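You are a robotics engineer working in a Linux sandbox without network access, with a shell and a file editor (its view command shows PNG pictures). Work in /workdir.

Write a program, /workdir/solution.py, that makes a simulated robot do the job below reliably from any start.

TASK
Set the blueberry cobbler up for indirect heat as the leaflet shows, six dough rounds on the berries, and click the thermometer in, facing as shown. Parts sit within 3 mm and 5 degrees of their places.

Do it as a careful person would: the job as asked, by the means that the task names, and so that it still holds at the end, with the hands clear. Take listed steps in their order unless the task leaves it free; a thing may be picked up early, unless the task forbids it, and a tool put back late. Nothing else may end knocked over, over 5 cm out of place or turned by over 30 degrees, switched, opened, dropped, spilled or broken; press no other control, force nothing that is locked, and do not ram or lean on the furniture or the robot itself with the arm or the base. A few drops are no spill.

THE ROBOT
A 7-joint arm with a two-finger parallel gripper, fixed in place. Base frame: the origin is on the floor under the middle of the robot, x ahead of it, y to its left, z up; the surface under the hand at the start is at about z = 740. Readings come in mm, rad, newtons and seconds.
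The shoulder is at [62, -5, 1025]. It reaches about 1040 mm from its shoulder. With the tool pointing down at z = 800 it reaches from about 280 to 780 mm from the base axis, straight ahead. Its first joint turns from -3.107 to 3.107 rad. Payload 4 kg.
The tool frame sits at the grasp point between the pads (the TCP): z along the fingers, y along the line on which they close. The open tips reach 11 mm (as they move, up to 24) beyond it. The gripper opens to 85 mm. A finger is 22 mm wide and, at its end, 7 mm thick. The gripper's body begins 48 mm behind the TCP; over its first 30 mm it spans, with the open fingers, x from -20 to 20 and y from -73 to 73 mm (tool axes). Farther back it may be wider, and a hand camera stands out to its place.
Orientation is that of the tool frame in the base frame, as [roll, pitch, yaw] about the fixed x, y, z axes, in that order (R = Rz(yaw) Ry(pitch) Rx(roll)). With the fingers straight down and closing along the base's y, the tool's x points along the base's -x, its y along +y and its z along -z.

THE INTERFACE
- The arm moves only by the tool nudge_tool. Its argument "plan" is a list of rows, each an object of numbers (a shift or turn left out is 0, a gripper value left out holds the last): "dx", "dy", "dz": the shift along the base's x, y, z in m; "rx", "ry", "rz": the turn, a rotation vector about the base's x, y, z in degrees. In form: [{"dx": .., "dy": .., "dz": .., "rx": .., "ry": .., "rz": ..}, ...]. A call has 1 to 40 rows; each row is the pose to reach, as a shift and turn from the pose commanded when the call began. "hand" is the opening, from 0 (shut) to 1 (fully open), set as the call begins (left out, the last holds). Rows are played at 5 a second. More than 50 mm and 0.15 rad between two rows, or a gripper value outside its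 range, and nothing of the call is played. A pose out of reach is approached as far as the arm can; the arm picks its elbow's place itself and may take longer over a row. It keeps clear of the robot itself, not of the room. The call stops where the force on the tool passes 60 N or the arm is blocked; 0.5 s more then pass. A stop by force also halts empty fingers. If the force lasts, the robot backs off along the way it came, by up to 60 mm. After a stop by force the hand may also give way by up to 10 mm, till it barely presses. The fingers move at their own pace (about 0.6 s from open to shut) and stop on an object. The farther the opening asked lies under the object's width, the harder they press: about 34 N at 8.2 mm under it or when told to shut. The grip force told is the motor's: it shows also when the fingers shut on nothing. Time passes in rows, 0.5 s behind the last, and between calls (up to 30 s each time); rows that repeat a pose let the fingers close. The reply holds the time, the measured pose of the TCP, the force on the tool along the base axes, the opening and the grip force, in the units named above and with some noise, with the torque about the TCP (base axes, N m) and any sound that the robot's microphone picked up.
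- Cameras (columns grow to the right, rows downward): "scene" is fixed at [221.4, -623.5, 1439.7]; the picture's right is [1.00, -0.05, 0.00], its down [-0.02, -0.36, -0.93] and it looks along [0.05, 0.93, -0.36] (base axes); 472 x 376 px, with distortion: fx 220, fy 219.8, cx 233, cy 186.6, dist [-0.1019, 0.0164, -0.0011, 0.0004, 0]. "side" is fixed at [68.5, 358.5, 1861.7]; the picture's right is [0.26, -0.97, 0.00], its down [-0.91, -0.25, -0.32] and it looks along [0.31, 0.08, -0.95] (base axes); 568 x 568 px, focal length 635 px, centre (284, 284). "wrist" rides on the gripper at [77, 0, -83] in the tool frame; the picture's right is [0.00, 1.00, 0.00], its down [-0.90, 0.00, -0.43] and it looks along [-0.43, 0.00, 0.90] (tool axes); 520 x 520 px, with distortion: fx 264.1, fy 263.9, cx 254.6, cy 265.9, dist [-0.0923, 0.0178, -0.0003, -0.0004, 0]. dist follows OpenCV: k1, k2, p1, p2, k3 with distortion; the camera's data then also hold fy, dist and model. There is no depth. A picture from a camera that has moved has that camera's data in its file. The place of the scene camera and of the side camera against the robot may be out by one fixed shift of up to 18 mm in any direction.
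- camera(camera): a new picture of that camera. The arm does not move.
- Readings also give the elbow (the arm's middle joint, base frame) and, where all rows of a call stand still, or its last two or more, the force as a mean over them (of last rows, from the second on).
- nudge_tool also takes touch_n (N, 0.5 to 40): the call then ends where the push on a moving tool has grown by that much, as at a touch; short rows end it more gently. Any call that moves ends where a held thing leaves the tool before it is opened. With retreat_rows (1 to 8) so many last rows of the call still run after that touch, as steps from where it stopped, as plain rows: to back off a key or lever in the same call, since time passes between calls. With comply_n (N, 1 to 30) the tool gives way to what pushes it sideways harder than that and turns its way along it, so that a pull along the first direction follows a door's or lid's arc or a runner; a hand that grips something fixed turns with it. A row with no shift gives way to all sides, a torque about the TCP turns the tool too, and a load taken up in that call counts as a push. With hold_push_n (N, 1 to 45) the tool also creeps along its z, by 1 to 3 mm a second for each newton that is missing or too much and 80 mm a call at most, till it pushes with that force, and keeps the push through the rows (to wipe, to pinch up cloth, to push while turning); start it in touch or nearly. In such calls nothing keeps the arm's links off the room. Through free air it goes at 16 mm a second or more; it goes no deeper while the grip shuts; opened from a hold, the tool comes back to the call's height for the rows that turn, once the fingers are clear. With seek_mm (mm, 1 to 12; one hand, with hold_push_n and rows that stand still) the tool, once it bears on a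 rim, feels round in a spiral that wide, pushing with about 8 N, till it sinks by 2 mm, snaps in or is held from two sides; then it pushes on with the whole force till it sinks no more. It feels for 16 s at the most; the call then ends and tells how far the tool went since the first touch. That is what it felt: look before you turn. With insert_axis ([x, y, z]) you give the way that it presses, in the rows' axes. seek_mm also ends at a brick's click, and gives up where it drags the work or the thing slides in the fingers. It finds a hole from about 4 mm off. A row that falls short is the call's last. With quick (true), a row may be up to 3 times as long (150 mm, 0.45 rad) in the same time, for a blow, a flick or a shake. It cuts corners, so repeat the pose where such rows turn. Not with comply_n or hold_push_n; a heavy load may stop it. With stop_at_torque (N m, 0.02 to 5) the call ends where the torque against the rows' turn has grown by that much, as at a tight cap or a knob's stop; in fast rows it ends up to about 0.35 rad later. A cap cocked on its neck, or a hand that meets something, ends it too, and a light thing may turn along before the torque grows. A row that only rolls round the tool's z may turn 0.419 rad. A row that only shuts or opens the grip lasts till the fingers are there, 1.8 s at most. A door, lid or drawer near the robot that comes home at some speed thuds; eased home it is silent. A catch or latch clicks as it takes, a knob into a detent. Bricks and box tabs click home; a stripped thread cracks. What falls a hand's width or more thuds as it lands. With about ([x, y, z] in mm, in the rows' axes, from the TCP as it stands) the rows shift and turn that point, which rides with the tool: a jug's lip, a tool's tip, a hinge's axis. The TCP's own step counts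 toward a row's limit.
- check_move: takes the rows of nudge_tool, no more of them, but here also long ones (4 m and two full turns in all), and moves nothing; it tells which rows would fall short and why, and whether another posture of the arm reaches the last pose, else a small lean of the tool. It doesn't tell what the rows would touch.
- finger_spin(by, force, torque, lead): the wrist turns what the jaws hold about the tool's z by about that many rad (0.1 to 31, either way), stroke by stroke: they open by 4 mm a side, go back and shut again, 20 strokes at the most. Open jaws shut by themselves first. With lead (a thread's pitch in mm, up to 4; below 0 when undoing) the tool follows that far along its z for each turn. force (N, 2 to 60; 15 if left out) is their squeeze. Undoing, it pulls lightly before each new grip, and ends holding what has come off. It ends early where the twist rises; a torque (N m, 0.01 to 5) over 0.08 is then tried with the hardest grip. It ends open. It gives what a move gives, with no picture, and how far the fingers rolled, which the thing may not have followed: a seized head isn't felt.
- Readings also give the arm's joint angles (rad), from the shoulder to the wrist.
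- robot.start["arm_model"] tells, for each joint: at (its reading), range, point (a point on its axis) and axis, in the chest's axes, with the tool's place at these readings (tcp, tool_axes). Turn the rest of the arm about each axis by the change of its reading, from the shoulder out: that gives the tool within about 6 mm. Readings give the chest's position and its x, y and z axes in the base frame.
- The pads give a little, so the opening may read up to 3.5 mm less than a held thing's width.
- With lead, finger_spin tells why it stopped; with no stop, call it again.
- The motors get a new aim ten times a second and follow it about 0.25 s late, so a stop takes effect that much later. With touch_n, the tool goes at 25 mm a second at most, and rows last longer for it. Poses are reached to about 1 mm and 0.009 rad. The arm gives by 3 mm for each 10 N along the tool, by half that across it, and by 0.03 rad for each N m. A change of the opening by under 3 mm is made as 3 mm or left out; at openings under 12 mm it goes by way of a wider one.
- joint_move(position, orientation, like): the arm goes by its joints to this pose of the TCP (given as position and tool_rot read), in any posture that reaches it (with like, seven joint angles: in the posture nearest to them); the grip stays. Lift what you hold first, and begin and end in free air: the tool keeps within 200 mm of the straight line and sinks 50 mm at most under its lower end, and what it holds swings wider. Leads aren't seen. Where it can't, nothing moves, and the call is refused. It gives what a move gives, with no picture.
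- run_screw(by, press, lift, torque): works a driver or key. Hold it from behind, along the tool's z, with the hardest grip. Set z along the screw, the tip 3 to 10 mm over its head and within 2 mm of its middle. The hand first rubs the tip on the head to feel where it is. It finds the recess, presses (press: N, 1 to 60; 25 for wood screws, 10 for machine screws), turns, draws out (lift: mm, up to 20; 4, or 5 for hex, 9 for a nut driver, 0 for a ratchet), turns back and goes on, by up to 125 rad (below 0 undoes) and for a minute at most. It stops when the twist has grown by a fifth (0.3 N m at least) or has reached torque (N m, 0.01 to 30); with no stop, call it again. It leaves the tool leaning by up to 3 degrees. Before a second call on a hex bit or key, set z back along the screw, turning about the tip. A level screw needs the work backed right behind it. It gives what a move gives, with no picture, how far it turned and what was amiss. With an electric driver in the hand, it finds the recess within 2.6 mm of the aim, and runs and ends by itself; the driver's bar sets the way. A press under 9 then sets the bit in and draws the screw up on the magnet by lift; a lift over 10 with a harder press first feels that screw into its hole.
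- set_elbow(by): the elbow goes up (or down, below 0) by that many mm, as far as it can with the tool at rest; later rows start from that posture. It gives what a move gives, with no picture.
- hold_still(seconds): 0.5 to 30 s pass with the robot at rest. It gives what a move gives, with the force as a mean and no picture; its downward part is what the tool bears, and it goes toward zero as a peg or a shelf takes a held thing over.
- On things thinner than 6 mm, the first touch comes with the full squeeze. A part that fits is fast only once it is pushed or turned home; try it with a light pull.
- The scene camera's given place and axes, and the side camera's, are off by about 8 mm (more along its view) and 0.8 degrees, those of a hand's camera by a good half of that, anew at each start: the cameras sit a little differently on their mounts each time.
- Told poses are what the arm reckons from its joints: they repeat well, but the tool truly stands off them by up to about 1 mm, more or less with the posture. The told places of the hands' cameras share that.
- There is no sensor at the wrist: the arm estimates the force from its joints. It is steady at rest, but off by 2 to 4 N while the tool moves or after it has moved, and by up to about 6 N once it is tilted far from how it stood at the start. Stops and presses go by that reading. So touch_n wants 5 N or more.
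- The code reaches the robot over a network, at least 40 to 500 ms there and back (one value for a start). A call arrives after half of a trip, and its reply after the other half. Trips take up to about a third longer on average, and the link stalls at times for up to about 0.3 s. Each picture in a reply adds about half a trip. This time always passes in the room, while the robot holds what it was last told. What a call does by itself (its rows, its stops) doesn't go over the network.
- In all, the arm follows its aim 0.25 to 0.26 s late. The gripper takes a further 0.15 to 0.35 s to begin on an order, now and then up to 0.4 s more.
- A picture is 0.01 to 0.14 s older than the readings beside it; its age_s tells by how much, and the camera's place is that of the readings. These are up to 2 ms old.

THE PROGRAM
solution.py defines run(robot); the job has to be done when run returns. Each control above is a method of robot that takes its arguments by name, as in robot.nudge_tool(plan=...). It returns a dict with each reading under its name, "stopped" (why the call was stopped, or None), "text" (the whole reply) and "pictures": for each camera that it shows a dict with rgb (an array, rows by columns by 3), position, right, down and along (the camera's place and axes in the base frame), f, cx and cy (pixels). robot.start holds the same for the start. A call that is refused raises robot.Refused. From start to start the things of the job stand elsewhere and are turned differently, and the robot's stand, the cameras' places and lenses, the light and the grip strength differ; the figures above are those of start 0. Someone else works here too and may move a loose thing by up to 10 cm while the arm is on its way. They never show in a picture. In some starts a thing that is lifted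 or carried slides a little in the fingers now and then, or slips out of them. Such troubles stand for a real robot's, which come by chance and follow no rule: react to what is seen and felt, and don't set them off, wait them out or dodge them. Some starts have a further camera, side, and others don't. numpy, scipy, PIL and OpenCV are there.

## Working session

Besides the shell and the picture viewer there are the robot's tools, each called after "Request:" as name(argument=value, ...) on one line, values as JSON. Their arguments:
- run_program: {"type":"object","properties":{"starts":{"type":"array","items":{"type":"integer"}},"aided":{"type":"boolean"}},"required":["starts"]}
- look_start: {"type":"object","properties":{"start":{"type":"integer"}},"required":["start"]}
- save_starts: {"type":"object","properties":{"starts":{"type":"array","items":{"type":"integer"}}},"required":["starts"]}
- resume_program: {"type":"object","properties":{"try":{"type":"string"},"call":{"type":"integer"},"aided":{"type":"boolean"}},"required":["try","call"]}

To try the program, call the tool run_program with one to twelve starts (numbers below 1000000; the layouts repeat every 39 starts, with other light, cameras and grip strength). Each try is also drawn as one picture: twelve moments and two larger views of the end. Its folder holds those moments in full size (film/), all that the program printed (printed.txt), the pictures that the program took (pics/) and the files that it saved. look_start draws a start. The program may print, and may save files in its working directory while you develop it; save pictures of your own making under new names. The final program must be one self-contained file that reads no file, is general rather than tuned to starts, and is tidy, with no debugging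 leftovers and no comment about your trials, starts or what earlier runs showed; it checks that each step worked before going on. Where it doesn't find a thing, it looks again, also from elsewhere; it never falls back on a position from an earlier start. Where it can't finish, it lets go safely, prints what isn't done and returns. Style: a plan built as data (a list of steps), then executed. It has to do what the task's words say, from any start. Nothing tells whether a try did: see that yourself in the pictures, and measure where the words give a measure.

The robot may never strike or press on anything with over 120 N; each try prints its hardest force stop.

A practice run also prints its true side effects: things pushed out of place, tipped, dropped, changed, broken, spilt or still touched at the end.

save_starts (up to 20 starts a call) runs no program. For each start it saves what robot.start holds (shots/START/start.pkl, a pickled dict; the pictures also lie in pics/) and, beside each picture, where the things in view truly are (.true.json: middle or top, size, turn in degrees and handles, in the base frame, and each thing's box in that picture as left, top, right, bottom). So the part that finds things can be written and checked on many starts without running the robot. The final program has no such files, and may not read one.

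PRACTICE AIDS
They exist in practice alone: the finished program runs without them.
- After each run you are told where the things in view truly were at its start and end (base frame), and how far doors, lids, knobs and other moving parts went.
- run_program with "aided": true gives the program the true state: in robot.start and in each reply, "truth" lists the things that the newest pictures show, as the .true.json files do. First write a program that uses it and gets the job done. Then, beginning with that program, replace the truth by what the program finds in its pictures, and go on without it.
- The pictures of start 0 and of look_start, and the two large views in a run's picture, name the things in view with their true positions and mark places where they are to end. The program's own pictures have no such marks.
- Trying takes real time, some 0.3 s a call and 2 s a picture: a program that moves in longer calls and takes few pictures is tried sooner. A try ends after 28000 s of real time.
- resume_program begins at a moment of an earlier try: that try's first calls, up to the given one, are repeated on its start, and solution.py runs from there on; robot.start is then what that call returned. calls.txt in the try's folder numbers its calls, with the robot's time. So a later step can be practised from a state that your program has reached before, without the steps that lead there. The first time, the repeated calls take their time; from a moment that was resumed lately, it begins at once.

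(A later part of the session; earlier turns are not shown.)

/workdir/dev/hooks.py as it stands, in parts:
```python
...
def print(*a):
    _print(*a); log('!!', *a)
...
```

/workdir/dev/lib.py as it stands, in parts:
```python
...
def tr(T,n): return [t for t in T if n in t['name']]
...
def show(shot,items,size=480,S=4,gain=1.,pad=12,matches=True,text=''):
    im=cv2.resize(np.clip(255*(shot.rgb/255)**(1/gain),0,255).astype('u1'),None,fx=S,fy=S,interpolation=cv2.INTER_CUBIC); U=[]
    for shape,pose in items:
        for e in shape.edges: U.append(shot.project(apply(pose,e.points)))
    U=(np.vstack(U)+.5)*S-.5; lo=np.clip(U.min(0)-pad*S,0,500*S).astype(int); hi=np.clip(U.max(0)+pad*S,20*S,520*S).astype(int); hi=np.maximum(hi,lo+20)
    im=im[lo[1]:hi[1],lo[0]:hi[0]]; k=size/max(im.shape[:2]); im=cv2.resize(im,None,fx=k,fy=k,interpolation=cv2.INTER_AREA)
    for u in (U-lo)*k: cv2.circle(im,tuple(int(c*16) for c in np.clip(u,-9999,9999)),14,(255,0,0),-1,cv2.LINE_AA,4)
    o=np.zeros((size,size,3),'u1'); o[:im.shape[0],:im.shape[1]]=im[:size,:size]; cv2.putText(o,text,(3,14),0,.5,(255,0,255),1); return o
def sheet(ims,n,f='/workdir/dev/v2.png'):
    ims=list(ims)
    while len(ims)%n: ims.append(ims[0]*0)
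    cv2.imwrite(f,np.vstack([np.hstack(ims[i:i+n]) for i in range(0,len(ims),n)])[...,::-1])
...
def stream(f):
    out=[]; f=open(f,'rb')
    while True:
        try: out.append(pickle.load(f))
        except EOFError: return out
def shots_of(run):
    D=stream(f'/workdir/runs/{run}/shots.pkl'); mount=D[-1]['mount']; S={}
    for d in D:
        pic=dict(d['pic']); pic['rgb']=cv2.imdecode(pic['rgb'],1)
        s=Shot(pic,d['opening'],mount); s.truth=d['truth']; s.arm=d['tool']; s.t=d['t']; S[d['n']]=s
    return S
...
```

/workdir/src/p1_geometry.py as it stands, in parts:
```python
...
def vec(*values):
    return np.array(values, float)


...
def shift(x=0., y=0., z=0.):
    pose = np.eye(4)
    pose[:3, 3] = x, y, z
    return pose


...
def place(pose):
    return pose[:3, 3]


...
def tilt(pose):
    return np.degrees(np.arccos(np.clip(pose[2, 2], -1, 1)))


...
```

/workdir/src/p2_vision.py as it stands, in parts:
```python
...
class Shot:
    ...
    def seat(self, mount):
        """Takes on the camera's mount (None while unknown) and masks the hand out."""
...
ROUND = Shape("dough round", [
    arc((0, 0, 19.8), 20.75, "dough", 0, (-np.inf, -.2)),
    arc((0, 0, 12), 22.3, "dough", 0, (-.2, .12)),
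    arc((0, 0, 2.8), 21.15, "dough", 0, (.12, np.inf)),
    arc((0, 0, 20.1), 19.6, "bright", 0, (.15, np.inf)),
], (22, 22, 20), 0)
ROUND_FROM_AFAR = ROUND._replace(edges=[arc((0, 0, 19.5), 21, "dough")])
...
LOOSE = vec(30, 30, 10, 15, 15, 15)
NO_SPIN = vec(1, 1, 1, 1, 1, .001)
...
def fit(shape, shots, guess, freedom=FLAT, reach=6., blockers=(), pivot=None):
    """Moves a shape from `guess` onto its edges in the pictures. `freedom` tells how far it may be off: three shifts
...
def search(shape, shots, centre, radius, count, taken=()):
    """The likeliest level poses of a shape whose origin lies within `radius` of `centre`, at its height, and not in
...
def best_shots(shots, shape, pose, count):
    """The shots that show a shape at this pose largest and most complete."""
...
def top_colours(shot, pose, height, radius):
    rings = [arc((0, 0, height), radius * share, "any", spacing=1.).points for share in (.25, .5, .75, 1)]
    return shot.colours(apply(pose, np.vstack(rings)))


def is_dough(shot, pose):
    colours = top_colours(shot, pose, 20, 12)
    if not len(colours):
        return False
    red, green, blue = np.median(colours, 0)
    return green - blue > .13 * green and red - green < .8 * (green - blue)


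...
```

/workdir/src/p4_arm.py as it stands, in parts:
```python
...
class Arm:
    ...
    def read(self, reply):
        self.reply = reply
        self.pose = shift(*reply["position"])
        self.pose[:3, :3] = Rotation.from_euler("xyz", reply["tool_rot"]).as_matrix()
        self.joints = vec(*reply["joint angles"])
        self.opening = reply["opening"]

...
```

```bash
cd /workdir; python3 dev/rep.py 019; sed -n 1,24p runs/019_start3/log.txt | cut -c1-150
```

```text
##### 019_start15 == None t 745.40
heat shield on the gr #18 hold (0.77 True [0.7 0.2 5.8] [-1.9  0.9 -0. ]) 3.20 31.80 err [-0.1 -1.7 -7.2] yaw 0.1 truetilt 1
heat shield on the gr #19 hold (0.94 False [ 2.   0.1 -0.3] [-1.2  0.4 -0. ]) 3.20 31.40 err [ 4.2 -0.4 -5.2] yaw -0.0 truetilt 2
trivet in the shield  nudge 146.10 stopped in row 4: the held thing left the tool; th ()  (384.82 18.51) (-1.40 -1.30 0.90) 29.90 0.10
trivet in the shield  lost 29.90 0.10
trivet in the shield  !! Trouble with the trivet in the shield: the trivet isn't in the fingers.
trivet in the shield  #28 hold (0.76 False [ 0.1  0.8 -1.2] [ 7.9 -0.6  0.3]) 47.90 35.90 err [1.1 0.6 4.2] yaw -0.2 truetilt 0
dish on the trivet t  #34 sits dish (0 0) 0.74 miss 2.73 [ 0.3 -2.3] err [-0.2  0.9  0.4] yaw 0.0 truetilt 0
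dish on the trivet t  #39 sits dish (0 0) 0.84 miss 1.82 [-0.9  0.9] err [-0.3  1.3  0.4] yaw -0.2 truetilt 0
front right dough rou nudge 377.80 stopped in row 3: the held thing left the tool; th ()  (0.30 0.32) (0.40 -0.40 2.80) 39.60 2.30
back right dough roun nudge 491.70 stopped in row 3: the held thing left the tool; th ()  (1.00 0.00) (0.00 -1.20 1.10) 39.60 2.60
thermometer clicked i socket 0.75 [0.4 0.3 0. ] False
thermometer clicked i nudge 594.60 stopped in row 7: the force on the tool changed by ()  (9.15 0.35) (-0.20 -1.00 1.70) 45.70 35.60
thermometer clicked i tip [1.2 9.1 0. ] 8.84
thermometer clicked i nudge 602.90 stopped in row 7: the force on the tool changed by ()  (8.98 0.29) (0.00 -1.30 0.90) 45.70 36.00
thermometer clicked i tip [-0.   6.3 -0.2] 6.20
thermometer clicked i nudge 611.10 stopped in row 7: the force on the tool changed by ()  (9.31 0.38) (1.00 -1.20 1.30) 45.70 36.10
thermometer clicked i tip [-4.8  8.6 -0.1] 7.74
thermometer clicked i nudge 619.20 stopped in row 7: the force on the tool changed by ()  (10.46 0.36) (0.30 -0.80 0.80) 45.40 36.40
thermometer clicked i tip [2.3 9.9 0.4] 9.35
thermometer clicked i #90 hold (0.80 True [0.2 0.4 1.1] [-12.6   3.5   0.7]) 45.40 35.40 err [ 0.9  1.3 -0.4] yaw -65.4 truetilt 12
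thermometer clicked i tip [-10.8  11.5 -10.6] 11.10
thermometer clicked i nudge 636.30 stopped in row 7: the force on the tool changed by ()  (9.17 0.10) (1.20 -2.50 1.70) 45.40 35.10
thermometer clicked i tip [ 4.9  9.6 -0.2] 9.00
thermometer clicked i !! Trouble with the thermometer clicked in, facing the front: the thermometer doesn't go into the socket.
thermometer clicked i socket 0.57 [0.8 0.1 0. ] False
thermometer clicked i tip [ 0.8  0.9 -8.5] 1.16
##### 019_start3 !! Trouble with finding the grate and the parts: a dough rou
ing the grate and the !! Trouble with finding the grate and the parts: a dough round isn't to be found.
ing the grate and the !! Trouble with finding the grate and the parts: a dough round isn't to be found.
ing the grate and the !! Trouble with finding the grate and the parts: a dough round isn't to be found.
ing the grate and the !! Trouble with finding the grate and the parts: a dough round isn't to be found.
ing the grate and the !! Trouble with finding the grate and the parts: a dough round isn't to be found.
ing the grate and the !! Trouble with finding the grate and the parts: a dough round isn't to be found.
ing the grate and the !! Not done: finding the grate and the parts; freeing the parts to be lifted; the heat shield on the grate; the trivet in the shield; the dish on the 
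== finding the grate and the parts t 0.00
far view -15 0.93
far view 15 0.60
far view -45 0.99
grate [ 450.6 -446.1  740.8] 177.16 0.95 (0.84 0.22) 11
    seek leaflet (0.94 0.94 0.60)
  #11 found leaflet [ 504.4 -585.2  744.1] tilt 0.2 
    seek heat shield (0.93 0.61 0.59)
  #11 found heat shield [ 761.9 -409.9  740.8] tilt 0.0 err [-1.1  0.1  0.8] yaw -0.0 truetilt 0
    seek dish (0.79 0.45 0.40)
  #11 found dish [ 202.7 -244.   740.8] tilt 0.0 err [-1.3 -1.   0.8] yaw 0.1 truetilt 0
    seek trivet (0.89 0.73 0.66)
  #11 found trivet [ 144.1 -565.4  740.8] tilt 0.0 err [-1.9  0.6  0.8] yaw -0.3 truetilt 0
    seek dough round (0.95 0.92 0.90)
  #11 found dough round [ 400.5 -280.4  748.8] tilt 0.0 err [-0.5 -0.4  0.8] yaw 0.0 truetilt 0
    seek dough round (0.92 0.90 0.76)
  #11 found dough round [ 466.6 -292.6  748.8] tilt 0.0 err [-1.4  0.4  0.8] yaw 0.0 truetilt 0
    seek dough round (0.90 0.76 0.00)
  #11 found dough round [ 480.  -210.6  748.8] tilt 0.0 err [-1.  -0.6  0.8] yaw 0.0 truetilt 0
    seek dough round (0.76 0.00 0.00)
  #11 found dough round [ 595.6 -278.9  744.7] tilt 8.9 err [-2.1  0.5 -2.4] yaw 0.0 truetilt 21
    seek dough round (0.00 0.00 0.00)
    seek dough round (0.00 0.00 0.00)
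!! Trouble with finding the grate and the parts: a dough round isn't to be found.
```

```bash
cd /workdir; grep -A24 "== the thermometer" runs/019_start15/log.txt | grep -v seek | cut -c1-150; grep -A8 "== the trivet" runs/019_start15/log.txt | tail -3| cut -c1-150; grep -A40 "== the dish" runs/019_start15/log.txt | grep "#3[0-4]\|shut\|lowered"| cut -c1-150; cat > dev/a1.py <<'E'
exec(open('/workdir/dev/lib.py').read())
D=stream('/workdir/runs/019_start3/shots.pkl'); S=shots_of('019_start3'); m=D[12]['mount']
shots=[S[n] for n in range(1,12)]
for s in shots: s.seat(m)
T={tuple(t['centre']):t for s in shots for t in tr(s.truth,'round')}
ims=[]
for c,t in T.items():
    g=shift(*c)@shift(z=-10); b=best_shots(shots,ROUND,g,2); f=fit(ROUND,b,g,LOOSE*NO_SPIN)
    print(c,t['tilt'],f.support,tilt(f.pose),is_dough(b[0],f.pose),np.median(top_colours(b[0],f.pose,20,12),0))
for g in search(ROUND_FROM_AFAR,shots,vec(451,-446,740.8),560,10):
    b=best_shots(shots,ROUND,g,2); f=fit(ROUND,b,g,LOOSE*NO_SPIN); print(place(g),f.support,is_dough(b[0],f.pose),np.median(top_colours(b[0],f.pose,20,12),0)); ims.append(show(b[0],[(ROUND_FROM_AFAR,g)],size=260,pad=25))
sheet(ims,5)
E
python3 dev/a1.py
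```

```text
== the thermometer clicked in, facing the front t 513.20
  #71 top thermometer [ 614.1 -228.2  747.1] tilt 0.0 err [-0.4 -0.3 -0.9] yaw 0.3 truetilt 91
  #73 top thermometer [ 614.1 -228.2  747.1] tilt 0.0 err [-0.4 -0.3 -0.9] yaw 0.3 truetilt 91
  grip thermometer lean 0 (0.18 0.15 0.13)
  near 0.89 (1.67 0.85)
  #74 near thermometer [ 614.  -228.3  747.1] tilt 0.0 err [-0.5 -0.4 -0.9] yaw 0.3 truetilt 91
  shut 46.10 35.40 (1.40 -1.10 1.50) [-0.4 -0.1  0.1]
  #75 hold (0.90 False [-0.1 -0.2  0.9] [ 0.2 -1.5 -0.2]) 46.10 35.30 err [-0.4 -0.6 -0.8] yaw 0.3 truetilt 91
  way (0 130 -57 0 1) 20.00
  #76 hold (0.82 False [-0.3 -0.2 -0.2] [ 0.  -0.9  0.5]) 46.10 35.90 err [-0.4  0.4 -0.3] yaw -0.0 truetilt 91
  lowered [ 0.1 -0.4  0.2] 2.60
  #78 top thermometer [ 137.5 -585.2  747.1] tilt 0.0 err [ 0.2  0.5 -0.9] yaw 0.5 truetilt 91
  grip thermometer lean 50 (0 0.42 0.03)
  near 0.99 (1.46 3.33)
  #79 near thermometer [ 137.7 -585.1  747.1] tilt 0.0 err [ 0.4  0.6 -0.9] yaw 0.5 truetilt 91
  shut 46.10 35.70 (0.00 -0.60 0.50) [-0.1 -0.2 -0. ]
  #80 hold (0.80 False [-0.4  0.8 -0.2] [-0.4  0.6  0. ]) 46.10 36.10 err [ 0.5  0.7 -0.6] yaw 1.2 truetilt 91
  way (0 0 -6 0 1) 14.17
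  #81 hold (0.84 False [-0.5  0.4  0.2] [-7.4  1.4  1. ]) 45.70 35.20 err [ 0.2  0.7 -0.4] yaw -78.1 truetilt 7
  socket 0.75 [0.4 0.3 0. ] False
    nudge 594.60 stopped in row 7: the force on the tool changed by ()  (9.15 0.35) (-0.20 -1.00 1.70) 45.70 35.60
  #82 hold (0.58 False [-0.3 -0.2  0.4] [-11.8  -1.8  -0.1]) 45.70 35.60 err [1.  1.6 0.4] yaw 82.8 truetilt 7
  shut 47.90 35.90 (0.90 0.30 2.60) [-0.2  0.6  0.6]
  #23 hold (0.85 False [-1.  -0.2  1. ] [-0.3 -0.5 -0.1]) 47.90 35.80 err [ 0.2  2.  -1.2] yaw -0.4 truetilt 0
  way (20 0 21 0 1) 20.00
  #30 top dish [ 129.7 -228.8  739.4] tilt 0.0 err [-0.3  0.2 -0.6] yaw 0.1 truetilt 0
  #31 near dish [ 129.5 -228.9  739.4] tilt 0.0 err [-0.5  0.1 -0.6] yaw 0.2 truetilt 0
  shut 3.60 32.60 (-0.50 -0.30 -2.00) [-0.7 -0.1 -0.7]
  #32 hold (0.67 False [-0.2  0.3 -0.7] [-6.6  0.3  0.1]) 3.60 32.90 err [ 0.  -1.  -0.8] yaw 0.4 truetilt 7
  #33 hold (0.85 False [ 0.  -1.   0.6] [-7.4  0.2 -0.1]) 3.60 32.70 err [ 0.1  1.9 -1. ] yaw 0.3 truetilt 8
  lowered [ 1.1  0.4 -1.5] -2.30
  #34 sits dish (0 0) 0.74 miss 2.73 [ 0.3 -2.3] err [-0.2  0.9  0.4] yaw 0.0 truetilt 0
  shut 5.80 34.40 (0.20 -0.60 1.90) [-0.2 -0.6 -0.1]
  lowered [ 0.1  0.6 -1.1] -1.30
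  shut 39.60 2.80 (0.40 -0.60 2.60) [0.2 0.  0.2]
  lowered [-0.1  0.3 -1.1] 1.20
(588.0, -182.0, 756.0) 20 0.7987804878048781 13.52925474453918 False [231.11 236.34 216.52]
(481.0, -210.0, 758.0) 0 0.9019607843137255 3.3863667923828054 True [214.14 217.01 176.61]
(389.0, -185.0, 758.0) 0 0.8514285714285714 0.18445744078267826 False [236.64 242.18 222.07]
(598.0, -281.0, 757.0) 21 0.8518518518518519 20.22846110550812 True [206.86 208.78 168.13]
(468.0, -293.0, 758.0) 0 0.89937106918239 2.1404131400007365 True [216.   219.36 181.56]
(401.0, -280.0, 758.0) 0 0.9467455621301775 0.7997712218008 True [219.29 222.43 185.43]
[ 465.89 -291.11  740.8 ] 0.9056603773584906 True [216.   219.34 181.52]
[ 399.89 -277.11  740.8 ] 0.9467455621301775 True [219.3  222.41 185.37]
[ 479.89 -207.11  740.8 ] 0.9019607843137255 True [214.16 217.01 176.57]
[ 595.89 -279.11  740.8 ] 0.7441117732670803 True [207.11 209.4  169.31]
[ 585.89 -181.11  740.8 ] 0.8205128205128205 False [231.03 236.28 216.36]
[ 385.89 -181.11  740.8 ] 0.8514285714285714 False [236.63 242.19 222.04]
[ 819.89 -491.11  740.8 ] 0.33063170329480895 True [227.89 224.66 181.58]
[ 441.89 -595.11  740.8 ] 0.2970400205478694 False [231.26 244.85 239.03]
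[  73.89 -175.11  740.8 ] 0.23729463626350847 True [201.4  203.24 176.51]
[ 385.89 -883.11  740.8 ] 0.35106382978723405 False [222.72 225.98 199.71]
```

View /workdir/dev/v2.png

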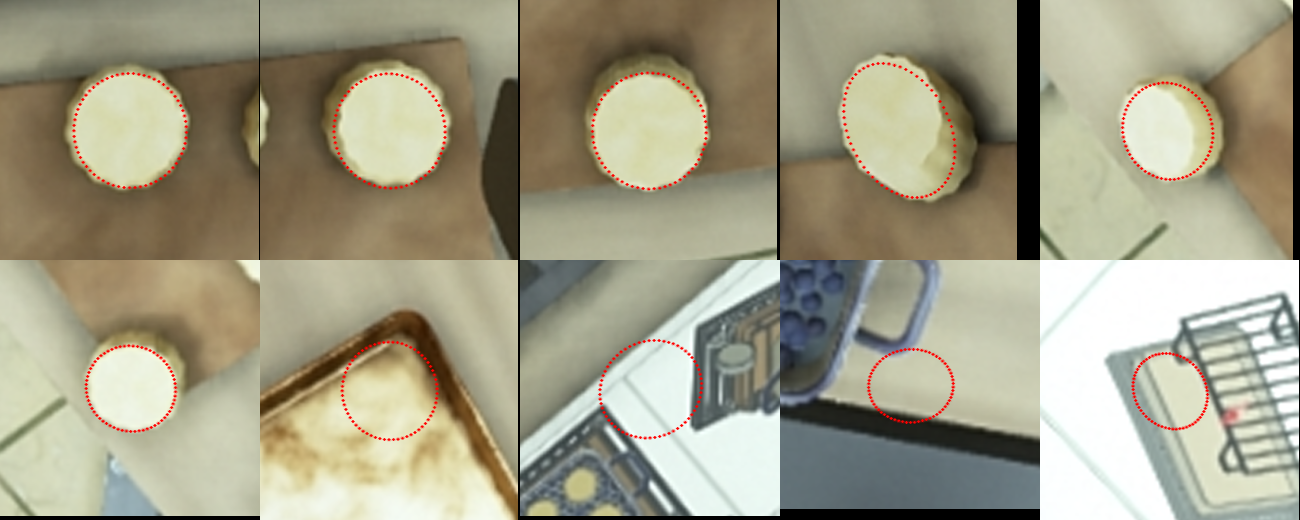

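```bash
cd /workdir; ls; wc -l src/*.py dev/*.py
```

```text
build.py
dev
pics
runs
shots
solution.py
src
start0
   155 src/p1_geometry.py
   410 src/p2_vision.py
    46 src/p2z_calib.py
    86 src/p3_room.py
    79 src/p4_arm.py
    86 src/p5_parts.py
   192 src/p6_looking.py
   395 src/p7_job.py
    41 src/p8_plan.py
    12 dev/a1.py
    21 dev/a2.py
    23 dev/a3.py
    22 dev/a4.py
    85 dev/base.py
    51 dev/cal.py
   115 dev/collect.py
    22 dev/e1.py
     9 dev/ed.py
    62 dev/hooks.py
    49 dev/lib.py
    26 dev/ovl.py
    25 dev/rect.py
    20 dev/rep.py
    14 dev/survey.py
    11 dev/t1.py
    11 dev/t10.py
    20 dev/t11.py
    26 dev/t12.py
    15 dev/t13.py
    37 dev/t14.py
    11 dev/t15.py
    20 dev/t16.py
    39 dev/t17.py
     9 dev/t18.py
    23 dev/t19.py
     9 dev/t2.py
     7 dev/t20.py
    13 dev/t3.py
    15 dev/t4.py
    13 dev/t5.py
    13 dev/t6.py
    28 dev/t7.py
     8 dev/t8.py
    10 dev/t9.py
  2384 total
```

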